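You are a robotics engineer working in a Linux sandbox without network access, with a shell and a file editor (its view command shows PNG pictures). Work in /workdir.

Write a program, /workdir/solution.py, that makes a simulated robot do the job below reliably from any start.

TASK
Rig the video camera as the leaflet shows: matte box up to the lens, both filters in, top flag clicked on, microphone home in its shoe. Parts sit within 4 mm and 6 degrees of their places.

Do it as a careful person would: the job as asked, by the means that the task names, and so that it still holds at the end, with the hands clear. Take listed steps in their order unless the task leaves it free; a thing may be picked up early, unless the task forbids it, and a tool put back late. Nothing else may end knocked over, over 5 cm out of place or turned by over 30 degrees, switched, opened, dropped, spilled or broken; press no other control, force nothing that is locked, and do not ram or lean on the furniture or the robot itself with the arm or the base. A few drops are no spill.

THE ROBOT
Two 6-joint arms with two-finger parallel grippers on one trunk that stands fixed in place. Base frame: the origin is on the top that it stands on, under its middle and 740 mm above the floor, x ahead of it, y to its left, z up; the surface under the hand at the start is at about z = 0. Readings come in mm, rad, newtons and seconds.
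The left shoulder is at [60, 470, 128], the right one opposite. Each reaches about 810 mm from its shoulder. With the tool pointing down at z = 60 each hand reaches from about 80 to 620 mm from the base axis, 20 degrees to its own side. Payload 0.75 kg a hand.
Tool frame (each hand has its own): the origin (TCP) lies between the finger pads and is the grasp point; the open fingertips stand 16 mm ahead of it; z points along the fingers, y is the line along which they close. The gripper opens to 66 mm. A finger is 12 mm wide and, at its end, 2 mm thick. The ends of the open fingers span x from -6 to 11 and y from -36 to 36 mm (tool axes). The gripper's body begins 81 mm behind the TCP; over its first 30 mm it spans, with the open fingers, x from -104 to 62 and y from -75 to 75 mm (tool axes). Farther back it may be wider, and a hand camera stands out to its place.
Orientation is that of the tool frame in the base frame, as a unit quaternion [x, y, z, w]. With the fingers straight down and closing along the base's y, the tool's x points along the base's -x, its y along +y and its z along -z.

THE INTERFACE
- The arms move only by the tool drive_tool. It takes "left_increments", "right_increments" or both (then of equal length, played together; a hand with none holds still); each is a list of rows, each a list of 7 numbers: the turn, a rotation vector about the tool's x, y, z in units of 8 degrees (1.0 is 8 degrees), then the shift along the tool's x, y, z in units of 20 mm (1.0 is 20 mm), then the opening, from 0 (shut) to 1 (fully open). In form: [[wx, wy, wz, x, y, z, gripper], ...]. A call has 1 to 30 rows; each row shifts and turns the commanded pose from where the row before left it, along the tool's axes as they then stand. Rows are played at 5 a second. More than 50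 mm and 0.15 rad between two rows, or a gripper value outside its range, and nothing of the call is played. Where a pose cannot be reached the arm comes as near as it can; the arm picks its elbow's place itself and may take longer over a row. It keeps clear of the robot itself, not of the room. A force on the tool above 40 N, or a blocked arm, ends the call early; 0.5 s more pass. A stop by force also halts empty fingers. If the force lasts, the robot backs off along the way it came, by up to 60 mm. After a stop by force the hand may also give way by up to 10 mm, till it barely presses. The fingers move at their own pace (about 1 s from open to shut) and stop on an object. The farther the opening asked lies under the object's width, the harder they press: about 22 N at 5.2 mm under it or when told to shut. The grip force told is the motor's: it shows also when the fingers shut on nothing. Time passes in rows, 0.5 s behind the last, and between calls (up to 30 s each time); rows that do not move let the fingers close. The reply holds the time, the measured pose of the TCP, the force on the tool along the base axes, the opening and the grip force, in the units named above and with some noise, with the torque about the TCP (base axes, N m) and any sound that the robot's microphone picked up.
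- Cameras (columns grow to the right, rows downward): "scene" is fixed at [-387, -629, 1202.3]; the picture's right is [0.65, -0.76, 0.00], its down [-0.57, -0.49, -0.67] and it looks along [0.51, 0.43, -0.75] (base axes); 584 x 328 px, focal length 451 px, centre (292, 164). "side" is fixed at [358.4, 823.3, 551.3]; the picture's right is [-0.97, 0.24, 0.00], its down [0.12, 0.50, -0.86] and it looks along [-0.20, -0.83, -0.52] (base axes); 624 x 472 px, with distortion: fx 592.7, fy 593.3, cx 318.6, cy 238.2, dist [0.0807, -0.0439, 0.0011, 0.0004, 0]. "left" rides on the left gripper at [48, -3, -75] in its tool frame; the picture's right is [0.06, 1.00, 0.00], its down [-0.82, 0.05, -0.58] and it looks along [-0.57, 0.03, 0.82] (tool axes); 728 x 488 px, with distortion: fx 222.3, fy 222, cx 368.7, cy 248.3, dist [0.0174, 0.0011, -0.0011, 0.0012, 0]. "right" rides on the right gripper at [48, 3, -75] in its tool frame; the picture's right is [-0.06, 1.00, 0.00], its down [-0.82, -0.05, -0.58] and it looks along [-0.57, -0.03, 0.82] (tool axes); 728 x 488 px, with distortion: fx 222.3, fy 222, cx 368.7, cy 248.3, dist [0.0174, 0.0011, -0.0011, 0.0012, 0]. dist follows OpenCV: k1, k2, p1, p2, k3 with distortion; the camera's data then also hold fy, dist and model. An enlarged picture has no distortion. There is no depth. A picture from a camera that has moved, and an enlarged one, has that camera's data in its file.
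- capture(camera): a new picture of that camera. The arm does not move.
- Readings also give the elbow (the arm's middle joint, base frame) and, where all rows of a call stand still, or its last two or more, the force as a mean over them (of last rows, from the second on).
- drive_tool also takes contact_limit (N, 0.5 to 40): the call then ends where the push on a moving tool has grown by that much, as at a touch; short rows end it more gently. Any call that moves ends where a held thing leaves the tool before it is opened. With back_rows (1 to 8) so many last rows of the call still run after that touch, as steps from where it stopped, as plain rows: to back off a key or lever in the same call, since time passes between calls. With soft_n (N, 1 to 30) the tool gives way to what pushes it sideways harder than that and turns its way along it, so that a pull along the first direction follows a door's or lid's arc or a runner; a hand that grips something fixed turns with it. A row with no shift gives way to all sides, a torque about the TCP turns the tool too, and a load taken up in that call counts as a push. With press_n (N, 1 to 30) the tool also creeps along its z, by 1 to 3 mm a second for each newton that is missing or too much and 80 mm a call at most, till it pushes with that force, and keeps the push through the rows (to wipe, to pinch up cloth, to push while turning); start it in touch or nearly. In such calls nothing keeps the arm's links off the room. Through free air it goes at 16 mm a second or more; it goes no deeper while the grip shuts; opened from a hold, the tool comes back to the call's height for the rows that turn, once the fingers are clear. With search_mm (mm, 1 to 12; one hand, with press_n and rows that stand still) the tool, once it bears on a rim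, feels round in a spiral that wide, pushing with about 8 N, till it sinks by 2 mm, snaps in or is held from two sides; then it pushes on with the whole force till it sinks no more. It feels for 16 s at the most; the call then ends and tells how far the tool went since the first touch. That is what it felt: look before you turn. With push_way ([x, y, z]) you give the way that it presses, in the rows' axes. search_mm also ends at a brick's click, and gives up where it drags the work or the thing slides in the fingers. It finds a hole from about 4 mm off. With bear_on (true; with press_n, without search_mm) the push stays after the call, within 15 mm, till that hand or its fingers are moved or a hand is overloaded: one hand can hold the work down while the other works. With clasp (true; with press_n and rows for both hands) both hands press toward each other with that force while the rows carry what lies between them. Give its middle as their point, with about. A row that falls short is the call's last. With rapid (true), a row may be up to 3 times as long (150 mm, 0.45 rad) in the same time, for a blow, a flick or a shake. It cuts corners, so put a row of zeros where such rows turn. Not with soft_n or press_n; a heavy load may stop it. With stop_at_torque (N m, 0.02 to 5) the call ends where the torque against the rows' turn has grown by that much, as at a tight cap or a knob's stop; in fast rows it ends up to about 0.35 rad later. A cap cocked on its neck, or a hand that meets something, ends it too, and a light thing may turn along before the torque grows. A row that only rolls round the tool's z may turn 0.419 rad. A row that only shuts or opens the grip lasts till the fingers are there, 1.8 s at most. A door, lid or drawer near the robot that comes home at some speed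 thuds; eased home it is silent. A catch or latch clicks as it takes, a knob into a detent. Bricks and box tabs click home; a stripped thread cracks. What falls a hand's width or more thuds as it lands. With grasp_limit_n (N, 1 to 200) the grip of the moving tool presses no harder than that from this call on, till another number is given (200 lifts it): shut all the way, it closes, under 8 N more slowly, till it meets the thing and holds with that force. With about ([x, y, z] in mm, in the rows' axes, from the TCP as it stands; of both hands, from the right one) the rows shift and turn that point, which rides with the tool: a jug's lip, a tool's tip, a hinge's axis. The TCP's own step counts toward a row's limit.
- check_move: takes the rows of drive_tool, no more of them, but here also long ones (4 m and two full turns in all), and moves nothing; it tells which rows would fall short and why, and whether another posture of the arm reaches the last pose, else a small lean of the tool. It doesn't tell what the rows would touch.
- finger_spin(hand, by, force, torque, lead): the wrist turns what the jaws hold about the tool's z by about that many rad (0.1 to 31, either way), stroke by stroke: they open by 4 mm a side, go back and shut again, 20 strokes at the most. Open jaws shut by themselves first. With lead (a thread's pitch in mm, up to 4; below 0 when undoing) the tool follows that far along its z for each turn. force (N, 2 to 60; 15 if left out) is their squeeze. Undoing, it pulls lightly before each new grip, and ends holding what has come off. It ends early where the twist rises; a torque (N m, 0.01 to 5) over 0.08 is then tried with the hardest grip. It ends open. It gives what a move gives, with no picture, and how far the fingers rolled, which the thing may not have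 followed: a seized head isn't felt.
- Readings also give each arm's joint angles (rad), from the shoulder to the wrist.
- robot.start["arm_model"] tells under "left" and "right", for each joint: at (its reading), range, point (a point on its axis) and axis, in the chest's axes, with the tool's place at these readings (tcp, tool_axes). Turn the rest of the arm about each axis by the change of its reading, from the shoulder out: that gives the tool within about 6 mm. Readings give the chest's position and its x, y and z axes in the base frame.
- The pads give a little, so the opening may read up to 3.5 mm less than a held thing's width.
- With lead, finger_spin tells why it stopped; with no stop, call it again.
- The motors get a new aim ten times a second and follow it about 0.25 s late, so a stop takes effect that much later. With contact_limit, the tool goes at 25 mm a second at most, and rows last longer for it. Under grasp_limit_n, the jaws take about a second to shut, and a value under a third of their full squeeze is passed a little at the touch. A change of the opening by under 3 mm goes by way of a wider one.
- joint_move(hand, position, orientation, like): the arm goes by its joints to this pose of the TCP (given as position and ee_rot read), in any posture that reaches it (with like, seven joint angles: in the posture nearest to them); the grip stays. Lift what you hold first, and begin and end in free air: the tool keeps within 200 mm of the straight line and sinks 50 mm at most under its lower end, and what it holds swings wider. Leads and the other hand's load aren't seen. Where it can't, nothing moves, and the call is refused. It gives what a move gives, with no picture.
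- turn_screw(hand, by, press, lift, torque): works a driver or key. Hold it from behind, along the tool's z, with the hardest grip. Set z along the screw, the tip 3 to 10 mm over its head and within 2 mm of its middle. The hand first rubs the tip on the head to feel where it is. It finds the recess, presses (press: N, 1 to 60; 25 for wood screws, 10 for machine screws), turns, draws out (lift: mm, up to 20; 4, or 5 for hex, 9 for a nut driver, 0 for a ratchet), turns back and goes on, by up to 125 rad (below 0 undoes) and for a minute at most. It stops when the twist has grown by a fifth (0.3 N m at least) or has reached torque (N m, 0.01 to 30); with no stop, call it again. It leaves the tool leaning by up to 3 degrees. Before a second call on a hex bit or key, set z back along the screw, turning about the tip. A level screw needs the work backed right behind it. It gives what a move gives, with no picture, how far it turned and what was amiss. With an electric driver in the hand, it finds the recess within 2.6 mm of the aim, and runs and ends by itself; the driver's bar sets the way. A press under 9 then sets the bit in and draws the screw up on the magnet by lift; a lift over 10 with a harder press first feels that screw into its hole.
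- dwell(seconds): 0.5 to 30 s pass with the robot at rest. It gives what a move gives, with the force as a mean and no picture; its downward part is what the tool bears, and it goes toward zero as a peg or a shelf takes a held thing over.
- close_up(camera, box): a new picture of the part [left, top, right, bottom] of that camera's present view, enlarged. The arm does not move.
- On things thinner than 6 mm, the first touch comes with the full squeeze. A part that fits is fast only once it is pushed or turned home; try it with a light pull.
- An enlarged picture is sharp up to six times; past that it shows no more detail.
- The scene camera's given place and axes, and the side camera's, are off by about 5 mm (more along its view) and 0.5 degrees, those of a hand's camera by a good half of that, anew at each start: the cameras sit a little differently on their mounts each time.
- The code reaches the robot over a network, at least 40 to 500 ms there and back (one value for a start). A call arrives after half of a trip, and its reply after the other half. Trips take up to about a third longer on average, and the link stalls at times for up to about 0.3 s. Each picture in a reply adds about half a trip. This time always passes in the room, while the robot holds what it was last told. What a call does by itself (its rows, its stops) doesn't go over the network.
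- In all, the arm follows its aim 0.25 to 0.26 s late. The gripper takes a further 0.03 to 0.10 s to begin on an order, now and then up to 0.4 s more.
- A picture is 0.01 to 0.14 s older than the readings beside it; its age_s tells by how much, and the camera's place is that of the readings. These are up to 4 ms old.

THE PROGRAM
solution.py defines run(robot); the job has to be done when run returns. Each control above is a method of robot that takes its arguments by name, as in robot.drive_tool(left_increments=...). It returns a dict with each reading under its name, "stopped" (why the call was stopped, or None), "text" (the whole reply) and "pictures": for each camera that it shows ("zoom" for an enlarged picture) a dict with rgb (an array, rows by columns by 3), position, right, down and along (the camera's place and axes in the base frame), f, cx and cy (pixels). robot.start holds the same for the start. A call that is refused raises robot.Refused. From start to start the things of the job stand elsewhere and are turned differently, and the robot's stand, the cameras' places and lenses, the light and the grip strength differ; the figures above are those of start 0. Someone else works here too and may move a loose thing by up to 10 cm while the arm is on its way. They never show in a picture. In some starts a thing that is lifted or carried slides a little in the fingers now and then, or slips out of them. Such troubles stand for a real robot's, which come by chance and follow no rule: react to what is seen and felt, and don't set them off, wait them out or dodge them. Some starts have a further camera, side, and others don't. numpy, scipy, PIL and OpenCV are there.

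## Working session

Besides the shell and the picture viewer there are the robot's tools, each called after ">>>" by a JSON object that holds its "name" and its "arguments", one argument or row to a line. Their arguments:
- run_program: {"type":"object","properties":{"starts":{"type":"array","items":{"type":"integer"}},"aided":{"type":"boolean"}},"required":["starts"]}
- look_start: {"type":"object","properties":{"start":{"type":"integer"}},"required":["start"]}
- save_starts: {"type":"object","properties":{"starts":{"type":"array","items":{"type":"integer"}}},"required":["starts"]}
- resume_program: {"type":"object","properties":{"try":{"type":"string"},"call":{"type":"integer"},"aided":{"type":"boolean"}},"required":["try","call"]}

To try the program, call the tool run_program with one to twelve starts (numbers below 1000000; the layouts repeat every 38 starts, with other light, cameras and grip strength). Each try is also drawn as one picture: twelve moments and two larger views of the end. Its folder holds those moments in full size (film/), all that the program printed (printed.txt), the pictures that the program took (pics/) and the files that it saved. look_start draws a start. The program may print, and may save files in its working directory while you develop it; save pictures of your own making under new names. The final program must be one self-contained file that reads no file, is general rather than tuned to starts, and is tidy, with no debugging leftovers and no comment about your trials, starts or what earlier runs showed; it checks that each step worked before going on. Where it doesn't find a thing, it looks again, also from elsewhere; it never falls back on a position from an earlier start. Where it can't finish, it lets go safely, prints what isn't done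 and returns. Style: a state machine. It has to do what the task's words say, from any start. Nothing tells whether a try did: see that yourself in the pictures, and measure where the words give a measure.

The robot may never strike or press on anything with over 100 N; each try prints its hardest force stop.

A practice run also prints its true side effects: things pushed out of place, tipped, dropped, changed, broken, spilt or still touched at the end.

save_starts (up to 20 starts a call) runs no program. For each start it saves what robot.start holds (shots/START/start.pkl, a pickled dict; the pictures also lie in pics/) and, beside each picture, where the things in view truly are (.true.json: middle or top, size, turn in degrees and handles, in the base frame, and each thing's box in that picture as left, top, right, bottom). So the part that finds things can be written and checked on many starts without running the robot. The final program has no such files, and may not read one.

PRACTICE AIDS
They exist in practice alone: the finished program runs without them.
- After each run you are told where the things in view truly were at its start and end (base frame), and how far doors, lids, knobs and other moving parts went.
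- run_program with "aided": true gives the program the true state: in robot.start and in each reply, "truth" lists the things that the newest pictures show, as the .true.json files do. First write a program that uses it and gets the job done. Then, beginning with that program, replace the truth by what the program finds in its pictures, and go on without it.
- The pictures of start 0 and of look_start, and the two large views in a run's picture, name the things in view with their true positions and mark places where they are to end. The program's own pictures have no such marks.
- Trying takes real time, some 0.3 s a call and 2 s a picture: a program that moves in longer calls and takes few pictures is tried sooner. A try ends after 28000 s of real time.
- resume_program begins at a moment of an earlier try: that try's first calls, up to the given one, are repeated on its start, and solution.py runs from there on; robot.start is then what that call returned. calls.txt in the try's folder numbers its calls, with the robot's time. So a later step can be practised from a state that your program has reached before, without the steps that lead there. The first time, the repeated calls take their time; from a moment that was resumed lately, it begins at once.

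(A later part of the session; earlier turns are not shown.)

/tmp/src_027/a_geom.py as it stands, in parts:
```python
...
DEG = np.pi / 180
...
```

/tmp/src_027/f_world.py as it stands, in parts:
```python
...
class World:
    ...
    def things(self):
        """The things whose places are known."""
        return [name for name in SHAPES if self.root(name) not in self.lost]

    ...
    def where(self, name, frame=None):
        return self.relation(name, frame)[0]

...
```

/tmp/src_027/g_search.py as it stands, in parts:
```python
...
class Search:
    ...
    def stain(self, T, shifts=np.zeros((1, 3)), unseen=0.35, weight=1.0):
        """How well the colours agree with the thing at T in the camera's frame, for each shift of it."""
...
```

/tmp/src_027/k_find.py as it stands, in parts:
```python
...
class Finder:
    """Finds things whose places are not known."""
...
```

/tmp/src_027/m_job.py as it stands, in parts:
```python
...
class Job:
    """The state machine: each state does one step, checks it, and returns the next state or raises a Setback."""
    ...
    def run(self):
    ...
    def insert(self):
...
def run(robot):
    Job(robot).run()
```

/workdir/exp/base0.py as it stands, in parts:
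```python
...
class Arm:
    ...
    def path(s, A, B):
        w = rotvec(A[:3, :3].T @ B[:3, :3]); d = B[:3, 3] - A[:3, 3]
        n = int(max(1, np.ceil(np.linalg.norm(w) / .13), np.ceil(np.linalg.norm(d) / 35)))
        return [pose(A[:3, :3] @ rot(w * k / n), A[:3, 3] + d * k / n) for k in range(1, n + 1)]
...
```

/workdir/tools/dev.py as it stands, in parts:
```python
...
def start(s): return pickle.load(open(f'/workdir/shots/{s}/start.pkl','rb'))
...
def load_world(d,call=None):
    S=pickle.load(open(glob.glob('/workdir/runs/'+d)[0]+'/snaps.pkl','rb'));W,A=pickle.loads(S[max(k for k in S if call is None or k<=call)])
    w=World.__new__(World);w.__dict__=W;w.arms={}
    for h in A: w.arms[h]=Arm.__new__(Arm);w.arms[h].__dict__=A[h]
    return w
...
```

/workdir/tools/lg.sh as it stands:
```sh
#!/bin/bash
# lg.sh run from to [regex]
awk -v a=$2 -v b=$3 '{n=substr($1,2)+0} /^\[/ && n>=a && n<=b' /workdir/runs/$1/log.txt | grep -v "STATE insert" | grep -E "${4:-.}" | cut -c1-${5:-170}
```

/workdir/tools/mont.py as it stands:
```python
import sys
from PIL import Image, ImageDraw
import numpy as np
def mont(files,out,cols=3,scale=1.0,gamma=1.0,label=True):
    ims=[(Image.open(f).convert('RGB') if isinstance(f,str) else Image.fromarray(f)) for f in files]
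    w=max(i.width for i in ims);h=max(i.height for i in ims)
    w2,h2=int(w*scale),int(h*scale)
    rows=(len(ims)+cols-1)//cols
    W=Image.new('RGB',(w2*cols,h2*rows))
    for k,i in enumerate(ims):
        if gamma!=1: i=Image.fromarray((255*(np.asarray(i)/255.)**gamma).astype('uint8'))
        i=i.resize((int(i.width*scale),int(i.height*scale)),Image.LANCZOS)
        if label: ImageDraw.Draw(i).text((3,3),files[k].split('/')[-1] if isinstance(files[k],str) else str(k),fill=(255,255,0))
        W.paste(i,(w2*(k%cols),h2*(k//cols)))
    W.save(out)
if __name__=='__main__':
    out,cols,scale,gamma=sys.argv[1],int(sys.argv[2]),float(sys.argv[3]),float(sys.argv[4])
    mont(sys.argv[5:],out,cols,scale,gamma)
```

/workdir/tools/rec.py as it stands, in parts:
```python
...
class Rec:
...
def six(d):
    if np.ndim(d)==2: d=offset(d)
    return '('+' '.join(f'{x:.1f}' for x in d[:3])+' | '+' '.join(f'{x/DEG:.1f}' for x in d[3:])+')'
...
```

```bash
cd /workdir; cat > tools/fake.py <<'E'
from rec import *
class Done(Exception): pass
class Fake:
    class Refused(Exception): pass
    def __init__(s,d,upto):
        s.R=R=Rec(d);s.n=0;s.upto=upto;s.start=R.S
        for k,v in s.start['pictures'].items(): v['rgb']=np.asarray(Image.open(R.d+f'/pics/000_{k}.png').convert('RGB'))
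    def __getattr__(s,n):
        def f(**k):
            if s.n>=s.upto: raise Done()
            name,args,r=s.R.calls[s.n];s.n+=1
            assert name==n,(s.n,name,n)
            for v in r['pictures'].values(): v['rgb']=np.asarray(Image.open(s.R.F[s.n]).convert('RGB'))
            return r
        return f
E
cat > /tmp/t.py <<'E'
import sys;sys.path.insert(0,'/workdir/tools')
from fake import *
R=Fake('027_start79',45)
_t=Finder.trials
def t2(s,search,poses,mm,deg):
    f=_t(s,search,poses,mm,deg)
    print(R.n,search.name,search.table.round(),len(poses))
    for x in f:
        T=search.camera@x.T;print('   q%.2f sh%.2f st%.2f n%d'%(x.quality,x.share,search.stain(x.T,unseen=.6)[0],x.count),T[:3,3].round(),np.round(np.arctan2(T[1,0],T[0,0])/DEG), (search.camera@x.guess)[:3,3].round())
    return f
Finder.trials=t2
J=Job(R)
try: J.run()
except Done: pass
for n in J.world.things(): print(n,six(J.world.where(n)))
E
python3 /tmp/t.py
```

```text
6 leaflet [157. 135. 102.] 5
   q0.45 sh0.82 st0.77 n130 [ 464. -260.   15.] 72.0 [ 463. -250.    0.]
   q0.99 sh0.75 st0.79 n154 [ 478. -279.    7.] -80.0 [ 477. -277.   -0.]
   q0.54 sh0.74 st0.75 n123 [ 441. -270.   15.] 59.0 [ 503. -303.   -0.]
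   q0.24 sh0.87 st0.71 n136 [ 522. -278.   -8.] -150.0 [ 503. -303.   -0.]
   q0.78 sh0.73 st0.78 n143 [ 491. -261.  -29.] -82.0 [ 477. -290.   -0.]
8 rig [156. 134. 101.] 5
   q0.36 sh0.88 st0.67 n369 [331.  80.  -3.] 69.0 [320.  57.   0.]
   q0.30 sh0.87 st0.69 n425 [323.  52.   6.] 47.0 [329.  74.   0.]
   q0.26 sh0.96 st0.62 n466 [323.  75.   5.] -111.0 [329.  74.   0.]
   q0.21 sh0.97 st0.71 n509 [287.  47.  -9.] -136.0 [284.  39.   0.]
   q0.24 sh0.67 st0.65 n338 [322.  34.   4.] 104.0 [320.  74.   0.]
9 rig [156. 134. 101.] 5
   q0.30 sh0.75 st0.75 n385 [288. -12.   5.] -100.0 [292. -11.   0.]
   q0.34 sh0.61 st0.83 n231 [303.  -0.   7.] 65.0 [301.   7.   0.]
   q0.50 sh0.76 st0.59 n336 [266.  31.  -2.] 89.0 [292.   7.   0.]
   q0.22 sh0.93 st0.68 n477 [262.  24.  -7.] -134.0 [256.   7.   0.]
   q0.78 sh0.51 st0.73 n289 [265. -89.  -2.] -90.0 [301. -29.   0.]
11 rig [147. 123.  89.] 5
   q0.84 sh1.00 st0.80 n600 [272. -88.   0.] -90.0 [273. -87.  -0.]
   q0.41 sh1.00 st0.86 n600 [282. -87.   1.] -80.0 [296. -64.  -0.]
   q0.35 sh1.00 st0.73 n600 [ 280. -102.   -8.] -116.0 [285. -98.  -0.]
   q0.27 sh1.00 st0.76 n600 [274. -98. -16.] 107.0 [250. -64.  -0.]
   q0.33 sh0.95 st0.78 n600 [ 339. -128.  -42.] 134.0 [273. -64.  -0.]
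13 red [158. 135. 102.] 5
   q0.90 sh0.43 st0.76 n114 [339. 100.   9.] -110.0 [342. 103.   8.]
   q0.61 sh0.77 st0.47 n122 [382. 113.  13.] -22.0 [367.  88.   8.]
   q0.57 sh0.74 st0.50 n126 [384. 117.  10.] 158.0 [377. 108.   8.]
   q0.77 sh0.38 st0.59 n109 [336.  90.  12.] 68.0 [342. 108.   8.]
   q0.58 sh0.55 st0.74 n94 [362.  64.   9.] 159.0 [362.  63.   8.]
16 box [158. 135. 102.] 5
   q0.30 sh0.14 st0.61 n79 [ -37. -338.   -0.] -0.0 [ -50. -366.    0.]
   q0.44 sh0.22 st0.64 n128 [ -24. -391.   -1.] -118.0 [ -33. -383.    0.]
   q0.20 sh0.55 st0.50 n320 [ -70. -366.    5.] -119.0 [ -61. -366.    0.]
   q0.33 sh0.24 st0.64 n138 [ -46. -333.    3.] -54.0 [ -50. -343.    0.]
   q0.30 sh0.72 st0.41 n332 [ -98. -367.   -0.] 180.0 [ -61. -366.    0.]
17 box [158. 135. 102.] 5
   q0.23 sh0.25 st0.75 n143 [ 164. -323.   -2.] -2.0 [ 161. -325.    0.]
   q0.11 sh0.16 st0.63 n102 [ 144. -300.    0.] 46.0 [ 143. -325.    0.]
   q0.22 sh0.21 st0.64 n132 [ 144. -313.   -1.] 86.0 [ 137. -343.    0.]
   q0.09 sh0.41 st0.68 n215 [ 195. -320.   -0.] -47.0 [ 192. -325.    0.]
   q0.23 sh0.28 st0.59 n147 [ 162. -323.   -1.] 177.0 [ 149. -325.    0.]
19 mic [158. 135. 102.] 5
   q0.87 sh1.00 st0.83 n152 [225. 285.  -6.] -55.0 [225. 280.   0.]
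   q0.87 sh1.00 st0.83 n152 [225. 286.  -7.] -55.0 [220. 275.   0.]
   q0.40 sh1.00 st0.59 n167 [247. 242.   3.] 126.0 [244. 247.   0.]
   q0.41 sh1.00 st0.59 n163 [247. 244.   1.] 127.0 [248. 252.   0.]
   q0.22 sh1.00 st0.45 n155 [251. 266.   2.] -153.0 [248. 266.   0.]
21 flag [158. 136. 102.] 5
   q0.64 sh0.23 st0.78 n50 [  56. -162.   -0.] 163.0 [  60. -159.    0.]
   q0.51 sh0.31 st0.81 n73 [  76. -151.    2.] 73.0 [  75. -149.    0.]
   q0.35 sh0.11 st0.60 n24 [  56. -190.   -0.] 129.0 [  65. -169.    0.]
   q0.35 sh0.22 st0.73 n48 [  89. -161.    0.] 105.0 [  90. -159.    0.]
   q0.57 sh0.27 st0.73 n64 [  70. -160.    0.] 175.0 [  75. -154.    0.]
22 flag [158. 136. 102.] 5
   q0.33 sh0.57 st0.91 n117 [-70. 537.  -0.] 89.0 [-63. 534.   0.]
   q0.24 sh0.60 st0.71 n113 [-82. 536.  -7.] -166.0 [-63. 523.   0.]
   q0.35 sh0.59 st0.83 n116 [-81. 539. -15.] -90.0 [-74. 523.   0.]
   q0.24 sh0.69 st0.72 n116 [-60. 536.   2.] 170.0 [-53. 523.   0.]
   q0.12 sh0.46 st0.88 n90 [-65. 521.  -2.] 117.0 [-58. 523.   0.]
24 red [150. 126.  91.] 4
   q0.82 sh0.82 st0.51 n270 [339. 113.   9.] -110.0 [366.  86.   8.]
   q0.63 sh0.76 st0.78 n136 [373.  79.   8.] 57.0 [366.  86.   8.]
   q0.62 sh0.92 st0.78 n163 [373.  80.   9.] 56.0 [400.  59.   8.]
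   q0.46 sh0.73 st0.56 n234 [329. 114.   9.] -132.0 [346. 113.   8.]
27 box [150. 126.  91.] 5
   q0.73 sh0.84 st0.79 n600 [  40. -240.    1.] 163.0 [  41. -241.   -0.]
   q0.38 sh0.86 st0.74 n600 [  43. -243.   -0.] -17.0 [  49. -241.   -0.]
   q0.28 sh0.98 st0.66 n519 [  52. -287.   -4.] 30.0 [  33. -265.   -0.]
   q0.33 sh1.00 st0.66 n600 [  34. -281.    2.] -152.0 [  25. -273.   -0.]
   q0.21 sh0.98 st0.63 n600 [  20. -259.    1.] 118.0 [  33. -249.   -0.]
29 flag [150. 127.  92.] 5
   q0.30 sh1.00 st0.93 n247 [ -47. -622.   -3.] -178.0 [ -46. -607.   -0.]
   q0.30 sh1.00 st0.96 n204 [ -57. -621.   -2.] 15.0 [ -59. -607.   -0.]
   q0.45 sh1.00 st0.61 n269 [ -10. -694.    3.] -90.0 [ -33. -621.   -0.]
   q0.12 sh1.00 st0.89 n287 [ -49. -622.    1.] 53.0 [ -46. -614.   -0.]
   q0.24 sh0.79 st0.88 n244 [ -32. -617.   -6.] 82.0 [ -39. -634.   -0.]
30 flag [150. 127.  92.] 5
   q0.29 sh1.00 st0.67 n226 [493.  48.   1.] -123.0 [500.  47.  -0.]
   q0.42 sh1.00 st0.52 n223 [496.  46.  -0.] 58.0 [493.  47.  -0.]
   q0.22 sh1.00 st0.03 n241 [531.   7.   3.] 70.0 [527.  27.  -0.]
   q0.27 sh1.00 st0.41 n227 [490.  41.   1.] 51.0 [473.  53.  -0.]
   q0.39 sh1.00 st0.06 n346 [388. 110.   0.] 159.0 [460.  87.  -0.]
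35 flag [183. 162. 126.] 5
   q0.86 sh0.23 st0.85 n51 [ 234. -159. -115.] -179.0 [224. -23.  -0.]
   q0.85 sh0.13 st0.61 n50 [247. -47. -10.] 81.0 [230. -36.  -0.]
   q0.40 sh0.38 st0.76 n112 [233. -35. -34.] -166.0 [231.  -9.  -0.]
   q0.59 sh0.36 st0.68 n118 [235. -28. -42.] -82.0 [237.  -9.  -0.]
   q0.57 sh0.70 st0.65 n263 [221. -51.  41.] -2.0 [217. -83.  -0.]
36 flag [183. 162. 126.] 5
   q0.85 sh0.39 st0.36 n144 [318. 113.  11.] 160.0 [307. 120.  -0.]
   q0.58 sh0.29 st0.60 n93 [344. 123.  -9.] -101.0 [327. 133.  -0.]
   q0.78 sh0.43 st0.75 n153 [321. 135. -11.] 161.0 [313. 147.  -0.]
   q0.26 sh0.24 st0.56 n77 [352. 104. -37.] 140.0 [320. 127.  -0.]
   q0.23 sh0.49 st0.53 n184 [306. 123.  19.] 109.0 [300. 107.  -0.]
41 flag [171. 150. 116.] 5
   q0.94 sh1.00 st1.00 n327 [ 163. -273.    2.] 8.0 [ 163. -274.   -0.]
   q0.42 sh1.00 st0.78 n331 [ 180. -263.    1.] -172.0 [ 183. -274.   -0.]
   q0.21 sh1.00 st0.84 n342 [ 165. -245.  -32.] -70.0 [ 170. -254.   -0.]
   q0.21 sh1.00 st0.79 n346 [ 175. -286.    1.] 87.0 [ 177. -287.   -0.]
   q0.13 sh1.00 st0.78 n366 [ 169. -287.    8.] 42.0 [ 163. -281.   -0.]
44 red [165. 143. 111.] 3
   q0.39 sh0.80 st0.00 n178 [301. 116.  13.] -137.0 [312. 123.   8.]
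   q0.73 sh0.56 st0.67 n186 [336. 113.  -6.] 68.0 [337. 117.   8.]
   q0.44 sh0.40 st0.69 n98 [328.  96. -12.] 45.0 [324.  98.   8.]
rig (268.3 -81.9 -0.1 | 0.0 -0.0 -90.1)
box (41.3 -241.6 0.0 | 0.0 -0.0 163.2)
stand (337.2 84.8 -0.0 | -0.0 -0.0 68.5)
flag (159.7 -284.9 -0.0 | 0.0 -0.0 7.4)
mic (222.0 283.8 -0.0 | 0.0 -0.0 -54.8)
red (346.0 107.1 8.0 | -0.2 0.2 68.5)
blue (328.4 62.4 8.0 | -0.0 -0.0 68.5)
leaflet (488.3 -275.9 0.1 | -0.0 0.0 -80.6)
```

```bash
cd /workdir; grep -n "STATE plan flag" runs/027_start107/log.txt | head -2; tools/lg.sh 027_start107 235 275 | sed -n '/STATE plan flag/,$p' | head -50; echo; grep -n -B22 -A12 "SETBACK" runs/027_start96/log.txt | cut -c1-220
```

```text
357:[250 546s] STATE plan flag
[250 546s] STATE plan flag
[258 555s] PLAN [258] +Z0(122,-327,8) ? r42 lean4 >fit
[258 555s] STATE approach flag
[260 562s]   fit right flag q0.91 n289 s2 (-0.2 -1.4 1.4 | 0.0 -0.2 -0.0) 
[262 566s]   fit right flag q0.92 n290 s1 (0.4 -0.6 0.2 | -0.0 -0.4 0.1) 
[264 570s]   fit right flag q0.88 n293 s1 (0.3 -0.3 0.1 | 0.0 -0.3 0.1) 
[265 573s]  trim (0.1 -1.1 0.4 | 0.2 0.0 0.0) 1 (-0.1 0.1 -0.6 | 0.1 -0.0 -0.2)
[265 573s] STATE grasp flag
[267 575s]   fit right flag q0.85 n292 s0 (0.8 -0.1 0.5 | 0.0 -0.8 0.2) 
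[267 575s] STATE lift flag right gap 41.20 (-0.3 0.0 -1.0 | 0.1 -0.7 -0.2)
[269 581s]   fit right flag q0.88 n317 s1 (-0.3 0.1 -2.5 | -0.6 5.0 0.2) 
[269 581s] STATE carry flag right gap 41.20 (-1.2 0.2 -0.8 | 0.7 4.4 -0.1)
[270 581s]   fit left rig q0.79 n180 s1 (1.0 0.6 1.4 | 0.3 -0.1 -0.1) 
[272 588s]   fit right flag q0.86 n317 s3 (-0.5 -0.0 -3.8 | -0.4 7.7 0.2) 
[273 588s]   fit right flag q0.91 n276 s0 (0.0 -0.0 -0.0 | 0.1 0.2 0.0) 
[273 588s]   fit right rig q0.82 n248 s3 (-1.6 0.8 -1.2 | 0.2 0.1 -0.1) 
[273 588s] STATE set_down flag right gap 41.20 (-2.7 0.2 -0.2 | 1.1 12.1 0.0)
[273 588s] SETBACK there is no way to grip the top flag and set it down better
[273 588s] STATE recover flag right gap 41.20 (-2.7 0.2 -0.2 | 1.1 12.1 0.0)
[274 588s]   fit right flag q0.86 n319 s0 (0.0 -0.0 0.0 | 0.0 0.0 -0.0) 
[274 588s] STATE lift flag right gap 41.20 (-2.8 0.2 -0.2 | 1.1 12.2 0.0)
[274 588s] STATE carry flag right gap 41.20 (-2.8 0.2 -0.2 | 1.1 12.2 0.0)
[275 588s]   fit left rig q0.71 n179 s0 (0.1 -0.1 0.2 | 0.1 0.1 -0.0) 
[275 588s] STATE set_down flag right gap 41.20 (-2.8 0.2 -0.2 | 1.1 12.2 0.0)
[275 588s] SETBACK there is no way to grip the top flag and set it down better
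[275 588s] STATE recover flag right gap 41.20 (-2.8 0.2 -0.2 | 1.1 12.2 0.0)

321-[221 363s]  err d80.8 (0.5 -0.3 0.2 | -0.0 -0.2 0.2) box (0.2 -0.1 0.0 | -0.0 0.3 0.0) grip  b0 lag3.0
322-[221 363s] STATE check_box blue
323-[224 378s]   fit right rig q0.81 n362 s1 (-0.1 -0.9 0.2 | -0.4 0.2 -0.3) 
324-[224 378s]   fit right box q0.85 n351 s0 (0.1 0.3 0.2 | 0.3 0.0 -0.3) 
325-[225 378s]   fit right rig q0.81 n462 s0 (0.1 0.1 0.2 | -0.1 -0.0 -0.1) 
326-[225 378s]   fit right box q0.80 n448 s0 (-0.1 0.2 0.3 | 0.1 0.0 0.0) 
327-[225 378s]  box (0.2 0.0 0.0 | 0.3 0.3 -0.2)
328-[225 378s] STATE choose blue
329-[225 378s] STATE plan flag
330-[228 387s] PLAN [228] +Z0(310,-519,8) ? r42 lean0 >fit
331-[228 387s] STATE approach flag
332-[230 390s]   fit right flag q0.79 n305 s2 (2.3 0.4 0.6 | -0.1 -0.3 -0.1) 
333-[232 394s]   fit right flag q0.86 n262 s1 (1.1 -0.1 0.3 | -0.0 -0.2 -0.1) 
334-[233 397s] REPLY stopped in row 11 (right hand): the force on the tool passed its limit at 40 N (the readings are from after the stop); the commanded pose is now the measured one ['stops so far: 1, the hardest at 40 
335-[234 397s]   fit right flag q0.59 n250 s14 (1.8 -2.8 -0.2 | -0.7 -0.2 -0.6) 
336-[234 397s]   fit right flag q0.89 n241 s3 (1.7 -9.3 0.0 | 0.2 -0.2 0.0) WIDE
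337-[235 400s] REPLY None ['stops so far: 1, the hardest at 40 N']
338-[236 402s] REPLY None ['stops so far: 1, the hardest at 40 N']
339-[237 405s] REPLY None ['stops so far: 1, the hardest at 40 N']
340-[238 407s] REPLY None ['stops so far: 1, the hardest at 40 N']
341-[239 410s] REPLY None ['stops so far: 1, the hardest at 40 N']
342-[239 410s]  trim (0.2 8.6 -11.2 | 1.8 -0.4 0.5) 5 (-0.6 -6.9 -10.4 | 2.1 -0.1 0.3)
343:[239 410s] SETBACK the hand does not get to the top flag
344-[239 410s] STATE recover flag
345-[239 410s] STATE survey flag
346-[241 414s] REPLY None ['stops so far: 1, the hardest at 40 N']
347-[242 414s]   fit left rig q0.78 n349 s2 (-1.2 1.9 0.0 | 0.2 -0.4 0.4) 
348-[243 414s]   fit left rig q0.84 n303 s2 (0.1 0.1 0.7 | 0.1 -0.5 0.1) 
349-[243 414s]   fit left stand q0.98 n208 s1 (-0.5 -0.5 0.7 | -0.3 0.1 -0.1) 
350-[244 414s]   fit right rig q0.82 n240 s8 (-1.5 -1.1 1.4 | 1.1 0.1 -0.2) 
351-[245 414s]   fit right rig q0.86 n164 s1 (-0.3 0.1 0.3 | 0.2 -0.2 -0.3) 
352-[245 414s]   fit right box q0.69 n248 s4 (-0.6 0.1 0.5 | -0.0 0.3 0.6) 
353-[245 414s]   fit right flag q0.91 n168 s109 (0.4 -11.5 1.0 | 0.3 0.2 -0.7) 
354-[245 414s]   fit right flag q0.93 n165 s5 (0.0 -12.8 -1.7 | 0.3 0.2 -0.8) WIDE
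355-[245 414s] STATE choose flag
```

```bash
cd /workdir; grep -E "SETBACK|HUNCH|PLAN" runs/027_start78/log.txt | cut -c1-200 | head -70
```

```text
[21 8s] PLAN [21] +Z0(242,-290,75) ? r56 lean0 >fit
[30 51s] SETBACK stopped in row 20 (right hand): the held thing left the tool; the commanded pose is now the measured one
[36 64s] HUNCH right eye box [ 241. -298.   24.] 0.75,0.73,1.00,n600:? 0.64,0.81,1.00,n491!:? 0.55,1.00,1.00,n493!:? 0.54,0.85,1.00,n552:? 0.53,0.83,1.00,n467:?
[39 78s] HUNCH right eye box [ 243. -296.   75.] 0.76,0.92,1.00,n600:? 0.76,0.94,1.00,n600:? 0.65,0.91,1.00,n423!:? 0.60,0.96,1.00,n351!:? 0.57,0.92,1.00,n385:?
[45 91s] PLAN [45] +Z0(237,-294,75) ? r56 lean0 >fit
[119 234s] PLAN [119] +Z0(258,241,61) ? l26 lean44 >fit
[130 252s] PLAN [130] +Z0(269,183,61) ? l26 lean44 >fit
[142 272s] PLAN [142] +Z0(269,183,61) ? r26 lean40 >fit
[162 312s] SETBACK the right arm was stopped on its way (stopped in row 6 (right hand): the held thing left the tool; the commanded pose is now the measured one)
[169 329s] HUNCH left eye red [264. 140.  23.] 0.80,0.99,0.85,n139!:? 0.79,0.99,0.80,n157!:? 0.80,0.20,0.69,n138!:? 0.73,0.99,0.95,n215!:? 0.68,0.90,0.94,n404:?
[172 340s] HUNCH left eye red [223. 106.  17.] 0.84,0.97,1.00,n239!:? 0.83,0.99,0.97,n201!:? 0.79,0.90,1.00,n184!:? 0.78,0.88,1.00,n151!:? 0.77,0.99,1.00,n244!:?
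[175 350s] HUNCH left eye red [215.  90.  46.] 0.81,0.98,1.00,n94!:? 0.74,0.29,0.87,n170!:? 0.60,0.21,1.00,n115!:? 0.63,0.87,0.25,n109!:? 0.55,0.44,0.85,n212!:?
[180 366s] HUNCH left eye red [178.  72.   4.] 0.88,0.74,0.98,n443:? 0.67,0.85,0.73,n124!:? 0.64,0.33,0.84,n250!:? 0.61,0.33,1.00,n233!:? 0.60,0.57,0.97,n230!:?
[183 374s] HUNCH left eye red [143.  63.  19.] 0.00,0.50,0.00,n208!:? 0.00,0.51,0.00,n0!:? 0.37,0.73,0.48,n155:? 0.26,0.32,0.50,n125!:? 0.20,0.73,0.44,n157!:?
[186 381s] HUNCH left eye red [118. 100.  53.]
[192 398s] HUNCH left eye red [175. 222.  53.] 0.00,0.60,0.00,n0:?
[195 403s] HUNCH left eye red [103. 270.  37.]
[200 414s] HUNCH left eye red [173.  12.  37.] 0.75,0.09,0.73,n96!:? 0.69,0.62,0.34,n74!:? 0.60,0.33,0.72,n84!:? 0.48,0.62,0.76,n178:? 0.00,0.90,0.00,n0!:?
[208 435s] HUNCH left eye red [109.  62.   4.]
[222 473s] HUNCH left eye red [298.  69.  37.] 0.73,0.20,0.99,n172!:? 0.69,0.81,1.00,n376:? 0.60,0.89,1.00,n376:? 0.59,0.82,0.99,n358:? 0.57,0.86,0.86,n320!:?
[225 482s] HUNCH left eye red [259.  97.  22.] 0.85,1.00,1.00,n224!:? 0.75,1.00,1.00,n218!:? 0.69,0.95,1.00,n206!:? 0.69,0.92,0.92,n145!:? 0.68,0.91,0.98,n498:?
[228 490s] HUNCH left eye red [235.  88.  29.] 0.90,1.00,0.87,n206!:? 0.89,0.99,0.84,n122!:? 0.83,1.00,1.00,n107!:? 0.84,0.99,0.84,n168!:? 0.84,0.97,0.81,n171!:?
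[231 500s] HUNCH left eye red [340.  12.   4.]
[238 520s] HUNCH left eye red [264. 140.  23.] 0.77,0.99,0.84,n133!:? 0.69,0.94,0.96,n206!:? 0.67,0.90,0.94,n406:? 0.67,0.90,0.94,n406:? 0.66,0.86,0.94,n407:?
[241 531s] HUNCH left eye red [223. 105.  17.] 0.84,0.93,0.97,n196!:? 0.83,0.96,1.00,n157!:? 0.82,1.00,0.99,n200!:? 0.77,0.84,1.00,n195!:? 0.77,0.99,1.00,n194!:?
[244 540s] HUNCH left eye red [220.  91.  37.] 0.70,0.55,0.97,n136!:? 0.69,0.20,0.93,n238!:? 0.69,0.99,0.75,n220!:? 0.62,0.33,0.83,n236!:? 0.61,0.39,0.87,n230!:?
[249 555s] HUNCH left eye red [183.  72.   4.] 0.64,0.27,0.97,n96!:? 0.35,0.43,1.00,n376:? 0.33,0.70,0.81,n187!:? 0.32,0.77,0.60,n143!:? 0.31,0.69,0.56,n138!:?
[252 564s] HUNCH left eye red [127.  96.  53.] 0.65,0.69,0.38,n70!:? 0.55,0.71,0.54,n86:? 0.54,0.48,0.50,n78!:? 0.46,0.74,0.71,n51!:? 0.45,0.48,0.36,n78!:?
[258 582s] HUNCH left eye red [172. 220.  53.] 0.00,0.60,0.00,n0:?
[261 587s] HUNCH left eye red [116. 229.   4.]
[267 602s] HUNCH left eye red [183.  17.  37.] 0.72,0.69,0.41,n100!:? 0.00,0.94,0.00,n0!:? 0.00,0.90,0.00,n0!:? 0.00,0.51,0.00,n89!:? 0.00,0.78,0.00,n86!:?
[285 651s] HUNCH left eye red [305.  69.  53.] 0.89,0.66,1.00,n166!:? 0.85,0.70,1.00,n137!:? 0.85,0.63,1.00,n166!:? 0.81,0.78,1.00,n146!:? 0.83,0.66,0.82,n202!:?
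[288 661s] HUNCH left eye red [267.  87.  33.] 0.85,0.84,0.94,n490:? 0.73,0.88,0.97,n508:? 0.65,0.87,0.97,n487:? 0.65,0.69,1.00,n217:? 0.65,0.68,1.00,n135!:?
[291 672s] HUNCH left eye red [228. 107.  21.] 0.00,0.05,0.48,n157:? 0.09,0.01,0.87,n397:? 0.00,0.00,0.99,n471:? 0.00,0.00,0.98,n459:? 0.00,0.00,1.00,n480:?
[294 680s] HUNCH left eye red [316.  20.   4.] 0.89,0.36,0.32,n80:? 0.85,0.26,0.35,n123!:? 0.85,0.20,0.34,n123!:? 0.75,0.36,0.28,n55!:? 0.55,0.03,0.70,n141!:?
[305 704s] HUNCH left eye red [264. 140.  23.] 0.69,0.93,0.95,n203!:? 0.67,0.90,0.94,n406:? 0.65,0.86,0.94,n407:? 0.64,0.67,0.97,n249:? 0.60,0.90,0.93,n404:?
[308 716s] HUNCH left eye red [223. 105.  17.] 0.81,0.99,1.00,n239!:? 0.80,1.00,1.00,n233!:? 0.78,0.75,1.00,n155!:? 0.75,1.00,1.00,n214!:? 0.73,0.72,1.00,n115!:?
[311 727s] HUNCH left eye red [225.  86.  40.] 0.92,0.99,0.81,n186!:? 0.91,0.98,0.81,n116!:? 0.85,0.96,0.73,n82!:? 0.70,0.96,0.87,n195!:? 0.68,0.23,0.90,n224!:?
[316 744s] HUNCH left eye red [178.  77.   4.] 0.68,0.72,0.93,n208!:? 0.67,0.60,0.92,n216!:? 0.58,0.54,0.95,n181!:? 0.58,0.61,0.87,n249!:? 0.57,0.34,1.00,n243!:?
[319 756s] HUNCH left eye red [118. 100.  53.]
[324 772s] HUNCH left eye red [131. 113.   4.]
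[329 784s] HUNCH left eye red [127. 224.   4.]
[332 790s] HUNCH left eye red [180. 252.  53.] 0.00,0.16,0.14,n41:?
[337 800s] HUNCH left eye red [183.  17.  37.] 0.67,0.24,0.34,n47!:? 0.00,0.60,0.00,n139!:? 0.34,0.66,0.78,n205!:? 0.30,0.60,0.36,n74!:? 0.29,0.55,0.52,n151!:?
[349 833s] HUNCH left eye red [196. 180.  53.] 0.10,0.01,0.79,n173:? 0.00,0.20,0.45,n150:?
[359 860s] HUNCH left eye red [298.  69.  37.] 0.76,0.68,0.94,n160!:? 0.70,0.81,0.99,n371:? 0.70,0.81,0.99,n371:? 0.66,0.28,0.99,n145!:? 0.63,0.90,1.00,n389:?
[362 870s] HUNCH left eye red [259.  98.  21.] 0.78,0.98,1.00,n234!:? 0.74,1.00,1.00,n187!:? 0.69,0.95,1.00,n154!:? 0.69,0.93,0.98,n491:? 0.67,0.63,0.94,n239:?
[365 879s] HUNCH left eye red [234.  88.  28.] 0.88,0.99,1.00,n107!:? 0.91,0.99,0.82,n148!:? 0.88,0.99,0.91,n137!:? 0.89,0.99,0.84,n124!:? 0.85,0.98,0.84,n106!:?
[368 888s] HUNCH left eye red [230.  63.  53.] 0.84,0.99,0.95,n125!:? 0.83,0.95,0.81,n135!:? 0.83,0.96,0.77,n165!:? 0.79,0.99,0.62,n101!:? 0.69,0.99,0.81,n108!:?
[370 896s] SETBACK the red filter or the video camera was not found
[375 911s] HUNCH left eye red [264. 140.  23.] 0.80,0.99,0.87,n143!:? 0.79,0.23,0.71,n157!:? 0.68,0.90,0.96,n174!:? 0.68,0.90,0.94,n404:? 0.65,0.86,0.93,n403:?
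[378 923s] HUNCH left eye red [222. 106.  17.] 0.80,1.00,1.00,n225!:? 0.80,0.81,1.00,n253!:? 0.78,0.97,0.98,n241!:? 0.77,1.00,1.00,n214!:? 0.76,0.87,1.00,n101!:?
[381 935s] HUNCH left eye red [226.  84.  44.] 0.88,0.93,1.00,n93!:? 0.83,0.36,0.81,n176!:? 0.82,0.96,0.76,n201!:? 0.75,0.38,0.97,n193!:? 0.74,0.32,1.00,n107!:?
[386 951s] HUNCH left eye red [208.  72.   4.] 0.90,0.94,0.97,n141!:? 0.87,0.96,0.92,n144!:? 0.86,0.92,0.95,n165!:? 0.88,0.85,0.86,n95!:? 0.87,0.94,0.84,n142!:?
[389 963s] HUNCH left eye red [136.  82.  53.]
[394 977s] HUNCH left eye red [118. 100.   4.] 0.00,0.53,0.00,n9:?
[399 993s] HUNCH left eye red [153. 220.   4.]
[402 1001s] HUNCH left eye red [ 98. 280.  53.]
[407 1012s] HUNCH left eye red [183.  17.  37.] 0.55,0.95,0.49,n65!:? 0.00,0.94,0.00,n157!:? 0.36,0.36,0.25,n67!:? 0.30,0.54,0.48,n134!:? 0.28,0.34,0.65,n208!:?
[419 1044s] HUNCH left eye red [196. 180.  53.] 0.13,0.01,0.72,n189:? 0.00,0.20,0.51,n165:?
[429 1069s] HUNCH left eye red [277.  77.  53.] 0.81,0.80,0.99,n200!:? 0.78,0.69,1.00,n148:? 0.74,0.76,1.00,n178!:? 0.68,0.91,1.00,n455:? 0.67,0.72,1.00,n228!:?
[432 1078s] HUNCH left eye red [289.  92.  57.] 0.87,0.99,1.00,n84!:? 0.77,0.84,0.98,n316!:? 0.69,0.72,1.00,n135!:? 0.68,0.92,0.97,n311!:? 0.68,0.67,0.96,n112!:?
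[435 1090s] HUNCH left eye red [332.  12.   4.]
[446 1113s] HUNCH left eye red [264. 140.  23.] 0.83,0.95,0.79,n156!:? 0.81,0.10,0.70,n156!:? 0.78,0.99,0.82,n134!:? 0.69,0.94,0.95,n193!:? 0.68,0.90,0.93,n401:?
[449 1125s] HUNCH left eye red [223. 106.  17.] 0.84,1.00,1.00,n310!:? 0.81,1.00,1.00,n224!:? 0.78,0.91,1.00,n167!:? 0.78,0.99,1.00,n157!:? 0.76,1.00,1.00,n217!:?
[452 1136s] HUNCH left eye red [225.  86.  42.] 0.90,0.99,0.97,n104!:? 0.93,0.98,0.77,n180!:? 0.91,0.95,0.75,n86!:? 0.82,0.99,0.82,n97!:? 0.77,0.28,0.79,n276!:?
[457 1152s] HUNCH left eye red [182.  72.   4.] 0.48,0.45,0.83,n227!:? 0.47,0.53,1.00,n297:? 0.37,0.64,0.51,n56!:? 0.37,0.82,0.59,n137!:? 0.29,0.53,0.59,n155!:?
[460 1162s] HUNCH left eye red [132.  82.  53.]
[464 1170s] HUNCH left eye red [109.  96.   4.]
[469 1184s] HUNCH left eye red [127. 224.   4.]
```

```bash
cd /workdir; cat tools/ov.py; python3 tools/ov.py 027_start78 3 0.7 169 172 175 180 222 225
```

```text
# ov.py rundir cols scale call...
import sys,pickle,glob,numpy as np,cv2
sys.path.insert(0,'/workdir/tools')
from mont import mont
from PIL import Image
d=glob.glob('/workdir/runs/'+sys.argv[1])[0];S,calls,fits=pickle.load(open(d+'/log.pkl','rb'));ims=[];k=float(sys.argv[3])
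files=sorted((f for f in glob.glob(d+'/pics/*.png') if '/000_' not in f[len(d):]),key=lambda f:int(f.split('/')[-1].split('_')[0]));pc=[i+1 for i,c in enumerate(calls) if c[2]['pictures']]
if len(files)!=len(pc): print('count',len(files),len(pc))
F=dict(zip(pc,files))
for a in sys.argv[4:]:
    a,*crop=a.split(':');raw=a.endswith('r');c=int(a.rstrip('r'))
    f=[F[c]] if c in F else []
    if not f: print('no picture',c);continue
    im=np.uint8(255*(np.asarray(Image.open(f[0]).convert('RGB'))/255)**.6);im=cv2.resize(im,None,fx=k,fy=k,interpolation=cv2.INTER_AREA if k<1 else cv2.INTER_CUBIC)
    for x in fits:
        if x['call']==c and not raw:
            for u,v in (x['uv'].astype(float)+.5)*k-.5: 
                if k>1.6: cv2.circle(im,(int(round(u)),int(round(v))),1,(255,0,255) if im[min(int(v),im.shape[0]-1),min(int(u),im.shape[1]-1),1]>130 else (0,255,0),-1)
                else: im[min(int(round(v)),im.shape[0]-1),min(int(round(u)),im.shape[1]-1)]=(0,255,0) if x['q']>.45 else (255,0,255)
    if crop: l,t,r,b=[int(float(x)*k) for x in crop[0].split(',')];im=im[t:b,l:r].copy()
    cv2.putText(im,str(c),(20,14),0,.5,(255,255,0));ims.append(im)
mont(ims,'/workdir/view/a.png',int(sys.argv[2]),1.0,label=False)
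```

View /workdir/view/a.png

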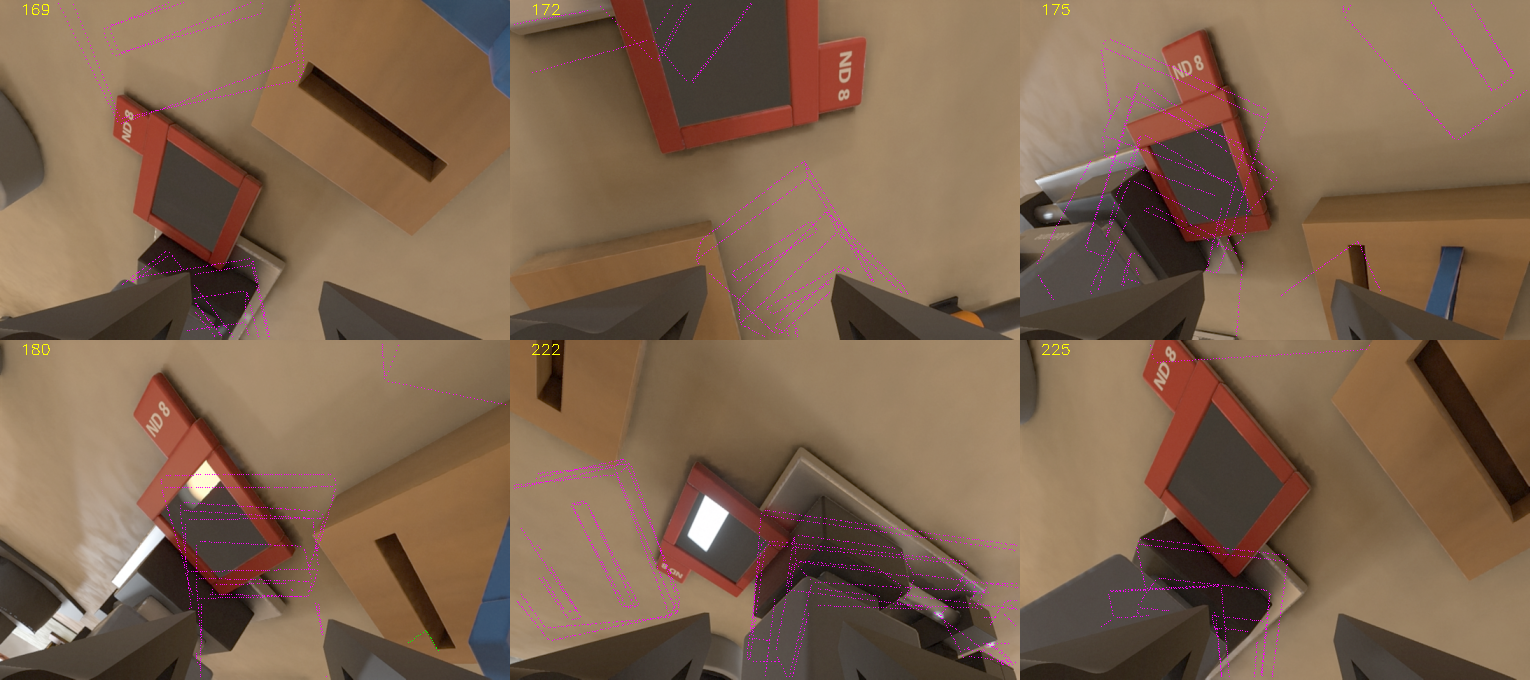

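```bash
cd /workdir; tools/lg.sh 027_start78 0 170 "left|scene|side|PLAN|reloc" | head -70; cat > /tmp/t.py <<'E'
import sys;sys.path.insert(0,'/workdir/tools')
from rec import *
for c in (0,21,45,70,100,119,130,142,162,370,796,830,1100):
    w=load_world('027_start78',c)
    print(c,(w.value['left'][:6]/DEG).round(1),w.value['left'][15:].round(1),(w.value['right'][:6]/DEG).round(1),six(w.where('stand')),six(w.where('rig')))
E
python3 /tmp/t.py
```

```text
[0 0s]   fit left left q0.99 n156 s1 (-1.2 -0.6 3.3 | -0.1 0.0 0.0) 
[17 8s]   fit left rig q0.22 n292 s24 (-51.5 38.3 -82.1 | 1.1 8.7 8.1) 
[17 8s]   fit left rig q0.38 n318 s3 (-33.6 36.0 -37.5 | 7.8 1.3 6.0) WIDE
[18 8s]   fit left rig q0.36 n140 s20 (-54.1 37.8 -79.0 | 1.1 8.6 7.8) 
[18 8s]   fit left rig q0.40 n156 s12 (-29.7 29.8 -79.8 | 6.6 -3.7 3.7) WIDE
[18 8s]   fit left stand q0.54 n142 s11 (85.1 -17.9 39.7 | -0.7 -9.5 3.5) 
[18 8s]   fit left stand q0.62 n138 s21 (87.6 -17.4 37.9 | 0.3 -31.9 3.1) WIDE
[18 8s]   fit left red q0.43 n36 s21 (-3.0 -1.8 -3.3 | 0.8 -1.6 -2.5) 
[18 8s]   fit left blue q0.80 n55 s55 (-7.2 1.3 -6.7 | -1.4 -13.8 -3.2) 
[21 8s] PLAN [21] +Z0(242,-290,75) ? r56 lean0 >fit
[30 51s] REPLY stopped in row 20 (right hand): the held thing left the tool; the commanded pose is now the measured one ['stopped in row 20 (right hand): the held thing l
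[30 51s] SETBACK stopped in row 20 (right hand): the held thing left the tool; the commanded pose is now the measured one
[42 91s]   fit left stand q0.50 n121 s19 (2.9 4.2 -3.6 | -1.5 -2.6 -3.3) 
[42 91s]   fit left stand q0.63 n124 s6 (2.0 4.6 -0.5 | 9.0 -9.3 -0.4) WIDE
[42 91s]   fit left red q0.47 n21 s25 (-4.2 3.9 -1.7 | -1.1 -1.3 -2.0) 
[42 91s]   fit left blue q0.45 n39 s12 (-7.2 -1.8 -0.5 | 0.8 -6.5 0.5) 
[45 91s] PLAN [45] +Z0(237,-294,75) ? r56 lean0 >fit
[57 115s]   fit scene rig q0.80 n600 s1 (-1.6 -1.2 1.5 | -0.1 0.0 -0.1) 
[66 133s]   fit left rig q0.00 n499 s0 (0.0 -0.0 0.0 | -0.0 -0.0 0.0) 
[66 133s]   fit left rig q0.00 n499 s0 (-0.0 -0.0 0.0 | 0.0 -0.0 -0.0) WIDE
[66 133s]   fit left box q0.00 n463 s0 (-0.0 -0.0 -0.0 | -0.0 0.0 0.0) 
[66 133s]   fit left box q0.00 n463 s0 (-0.0 -0.0 -0.0 | 0.0 0.0 0.0) WIDE
[67 133s]   fit scene rig q0.83 n600 s0 (0.5 0.2 -0.4 | -0.2 0.0 -0.0) 
[67 133s]   fit scene box q0.76 n600 s1 (0.1 0.9 -0.7 | -0.1 0.2 0.2) 
[70 138s]   fit left rig q0.00 n521 s0 (0.0 -0.0 0.0 | 0.0 -0.0 0.0) 
[70 138s]   fit left rig q0.00 n533 s0 (0.1 -2.8 -1.9 | 0.0 -0.2 -0.1) WIDE
[70 138s]   fit left box q0.00 n458 s0 (-0.0 -0.0 -0.0 | 0.0 -0.0 -0.0) 
[70 138s]   fit left box q0.00 n74 s0 (0.0 0.0 -0.0 | 0.0 0.0 0.0) WIDE
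[71 138s]   fit scene rig q0.84 n600 s0 (0.6 0.3 -0.5 | -0.2 -0.0 -0.1) 
[71 138s]   fit scene box q0.75 n600 s1 (-0.1 0.5 -0.0 | 0.0 0.2 0.2) 
[79 157s]   fit left rig q0.00 n498 s0 (0.1 0.0 0.2 | 0.0 -0.0 0.0) 
[79 157s]   fit left rig q0.00 n498 s0 (0.0 -0.0 -0.0 | -0.0 0.0 0.0) WIDE
[79 157s]   fit left box q0.00 n451 s0 (-0.0 0.0 0.0 | -0.0 -0.0 0.0) 
[79 157s]   fit left box q0.00 n451 s0 (-0.0 0.0 0.0 | 0.0 -0.0 0.0) WIDE
[80 157s]   fit scene rig q0.84 n600 s0 (0.3 0.2 -0.3 | -0.1 -0.1 -0.1) 
[80 157s]   fit scene box q0.74 n600 s0 (0.0 0.2 0.2 | -0.1 0.2 0.1) 
[84 167s]   fit left rig q0.05 n600 s17 (13.3 21.7 38.4 | 3.3 -3.3 0.8) 
[84 167s]   fit left rig q0.09 n600 s23 (18.8 25.5 41.4 | 16.4 -1.3 1.8) WIDE
[84 167s]   fit left box q0.30 n231 s65 (7.1 85.3 58.7 | 8.8 -2.8 4.7) 
[84 167s]   fit left box q0.33 n235 s28 (-6.6 78.1 56.8 | 9.5 -2.8 7.6) WIDE
[85 167s]   fit scene rig q0.84 n507 s1 (-1.0 -0.8 1.1 | 0.1 0.1 -0.1) 
[85 167s]   fit scene box q0.68 n517 s1 (0.0 0.4 -0.4 | 0.1 0.2 0.3) 
[88 173s]   fit left rig q0.06 n600 s18 (15.2 22.6 38.7 | 3.4 -3.2 0.7) 
[88 173s]   fit left rig q0.08 n600 s32 (13.7 27.8 42.1 | 16.4 -2.2 18.5) WIDE
[88 173s]   fit left box q0.28 n214 s60 (8.0 74.7 57.9 | 8.7 -2.7 3.6) 
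[88 173s]   fit left box q0.23 n244 s24 (-7.2 63.8 55.3 | 9.9 -2.2 2.4) WIDE
[89 173s]   fit scene rig q0.84 n507 s1 (-0.7 -0.7 0.9 | 0.0 0.0 -0.1) 
[89 173s]   fit scene box q0.69 n488 s1 (0.3 0.5 0.0 | 0.0 0.1 0.2) 
[92 179s]   fit left rig q0.05 n600 s20 (11.7 20.8 38.8 | 3.9 -2.6 -0.2) 
[92 179s]   fit left rig q0.09 n600 s44 (17.8 26.7 55.4 | 12.3 5.7 20.4) WIDE
[92 179s]   fit left box q0.11 n231 s42 (11.3 54.4 54.4 | 7.3 -3.0 2.5) 
[92 179s]   fit left box q0.16 n298 s22 (-7.3 50.0 51.8 | 10.7 -1.5 -0.8) WIDE
[93 179s]   fit scene rig q0.84 n506 s3 (-1.0 -1.1 1.5 | 0.0 -0.1 -0.1) 
[93 179s]   fit scene box q0.72 n436 s0 (0.2 0.2 -0.2 | 0.0 0.0 0.2) 
[96 185s]   fit left rig q0.04 n600 s14 (10.0 16.0 39.7 | 1.1 -5.5 2.0) 
[96 185s]   fit left rig q0.05 n600 s22 (13.0 19.8 45.1 | 7.3 -5.4 16.1) WIDE
[96 185s]   fit left box q0.16 n207 s42 (10.0 53.4 53.2 | 7.1 -2.9 2.6) 
[96 185s]   fit left box q0.13 n249 s19 (-6.1 41.3 50.2 | 8.6 -2.1 1.0) WIDE
[97 185s]   fit scene rig q0.86 n494 s2 (-1.0 -0.8 1.0 | -0.0 0.1 0.1) 
[97 185s]   fit scene box q0.71 n396 s0 (0.4 0.4 -0.1 | -0.1 0.0 0.0) 
[100 191s]   fit left rig q0.04 n600 s15 (6.6 13.5 39.8 | 1.3 -5.2 1.1) 
[100 191s]   fit left rig q0.04 n600 s20 (10.4 13.9 45.1 | 4.0 -9.6 13.1) WIDE
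[100 191s]   fit left box q0.15 n178 s41 (10.1 55.2 53.0 | 6.9 -3.0 2.9) 
[100 191s]   fit left box q0.05 n234 s18 (-3.2 36.5 46.9 | 8.1 3.0 1.8) WIDE
[101 191s]   fit scene rig q0.83 n489 s1 (-0.8 -0.7 1.0 | 0.0 0.1 0.1) 
[101 191s]   fit scene box q0.72 n351 s1 (0.0 -0.2 -0.3 | -0.2 0.1 -0.2) 
[105 198s]   fit left rig q0.04 n600 s15 (10.9 16.5 40.2 | 1.3 -5.3 1.9) 
[105 198s]   fit left rig q0.04 n600 s20 (8.8 12.7 47.5 | 3.6 -7.2 12.6) WIDE
[105 198s]   fit left box q0.08 n194 s24 (6.6 43.0 53.4 | 3.1 -5.2 3.5) 
[105 198s]   fit left box q0.04 n267 s19 (1.3 37.8 51.0 | 9.1 -5.2 0.6) WIDE
0 [ 0. -0. -0. -0. -0. -0.] [0. 0. 0.] [ 0.  0.  0. -0.  0. -0.] (0.0 0.0 0.0 | 0.0 0.0 0.0) (0.0 0.0 0.0 | 0.0 0.0 0.0)
21 [-10.5  -0.9  -6.5  27.8   3.1  12.2] [ -3.8 -14.2   4.5] [ 2.8  1.6 -1.1 -0.3 -1.7  0.9] (277.9 256.7 -0.2 | -0.0 -0.1 -105.4) (225.7 -57.7 0.2 | 0.0 0.0 -89.2)
45 [-11.6   0.4  -8.3  29.3   6.5  13.9] [ -0.5 -18.3   6.4] [ 1.2 -0.1 -0.2 -0.3 -0.8 -0.8] (264.3 266.3 -0.3 | -0.0 -0.1 -106.4) (217.4 -62.5 0.2 | 0.0 -0.0 -89.1)
70 [-11.6   0.5  -8.3  29.3   6.4  13.9] [ -0.5 -18.4   6.4] [ 1.  -0.1 -0.3 -0.2 -0.7 -1. ] (264.6 265.9 -0.3 | -0.0 -0.1 -106.4) (217.9 -62.7 0.1 | 0.0 -0.0 -89.2)
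100 [-11.6   0.5  -8.3  29.3   6.4  13.9] [ -0.5 -18.4   6.4] [ 1.  -0.1 -0.3 -0.2 -0.7 -1. ] (264.6 265.9 -0.3 | -0.0 -0.1 -106.4) (217.9 -62.7 0.1 | 0.0 -0.0 -89.2)
119 [-11.7   0.5  -8.4  29.3   6.4  13.9] [ -0.4 -18.5   6.4] [ 0.9 -0.  -0.2 -0.2 -0.7 -1.1] (265.0 265.3 -0.3 | -0.0 -0.1 -106.5) (218.4 -63.3 0.1 | 0.0 0.0 -89.2)
130 [-11.7   0.5  -8.4  29.3   6.4  13.9] [ -0.4 -18.5   6.4] [ 0.9 -0.  -0.2 -0.2 -0.7 -1.1] (269.4 208.1 -0.0 | -0.0 -0.0 -91.9) (218.4 -63.3 0.1 | 0.0 0.0 -89.2)
142 [-11.7   0.5  -8.4  29.3   6.4  13.9] [ -0.4 -18.5   6.4] [ 0.9 -0.  -0.2 -0.2 -0.7 -1.1] (269.5 208.1 -0.0 | -0.0 -0.0 -91.9) (218.4 -63.2 0.1 | 0.0 0.0 -89.2)
162 [-11.7   0.5  -8.4  29.3   6.3  13.9] [ -0.4 -18.6   6.4] [ 0.9 -0.1 -0.3 -0.1 -0.7 -1.1] (269.6 207.0 -0.2 | -0.0 -0.0 -91.8) (218.2 -63.0 0.2 | 0.0 0.0 -89.2)
370 [-11.8   0.5  -8.4  29.3   6.3  13.9] [ -0.4 -18.6   6.4] [ 0.9 -0.1 -0.2 -0.1 -0.7 -1.1] (269.6 206.8 -0.2 | -0.0 -0.0 -91.8) (218.1 -61.0 0.2 | 0.0 -0.0 -89.2)
796 [-2.7  2.7 -2.3 10.6  1.4 -4.2] [-1.  -1.6  1. ] [-0.  -0.2 -0.3 -0.1 -0.7 -1.1] (277.5 190.4 1.8 | 0.1 -0.0 -91.1) (223.3 -76.9 2.1 | 0.1 0.0 -89.9)
830 [-2.8  2.4 -1.8 10.4  1.2 -4.4] [-1.1 -1.1  1.5] [-0.  -0.2 -0.3 -0.1 -0.7 -1.1] (276.5 189.9 1.7 | 0.1 -0.0 -91.1) (222.5 -77.3 2.1 | 0.1 0.0 -89.9)
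1100 [-2.7  0.6  0.2  9.9 -0.2 -4.5] [ 1.2 -7.7  0.4] [ 0.2 -0.2 -0.2 -0.2 -0.6 -1. ] (276.8 188.5 0.9 | 0.0 -0.1 -91.2) (223.2 -77.8 1.3 | 0.1 -0.0 -90.0)
```

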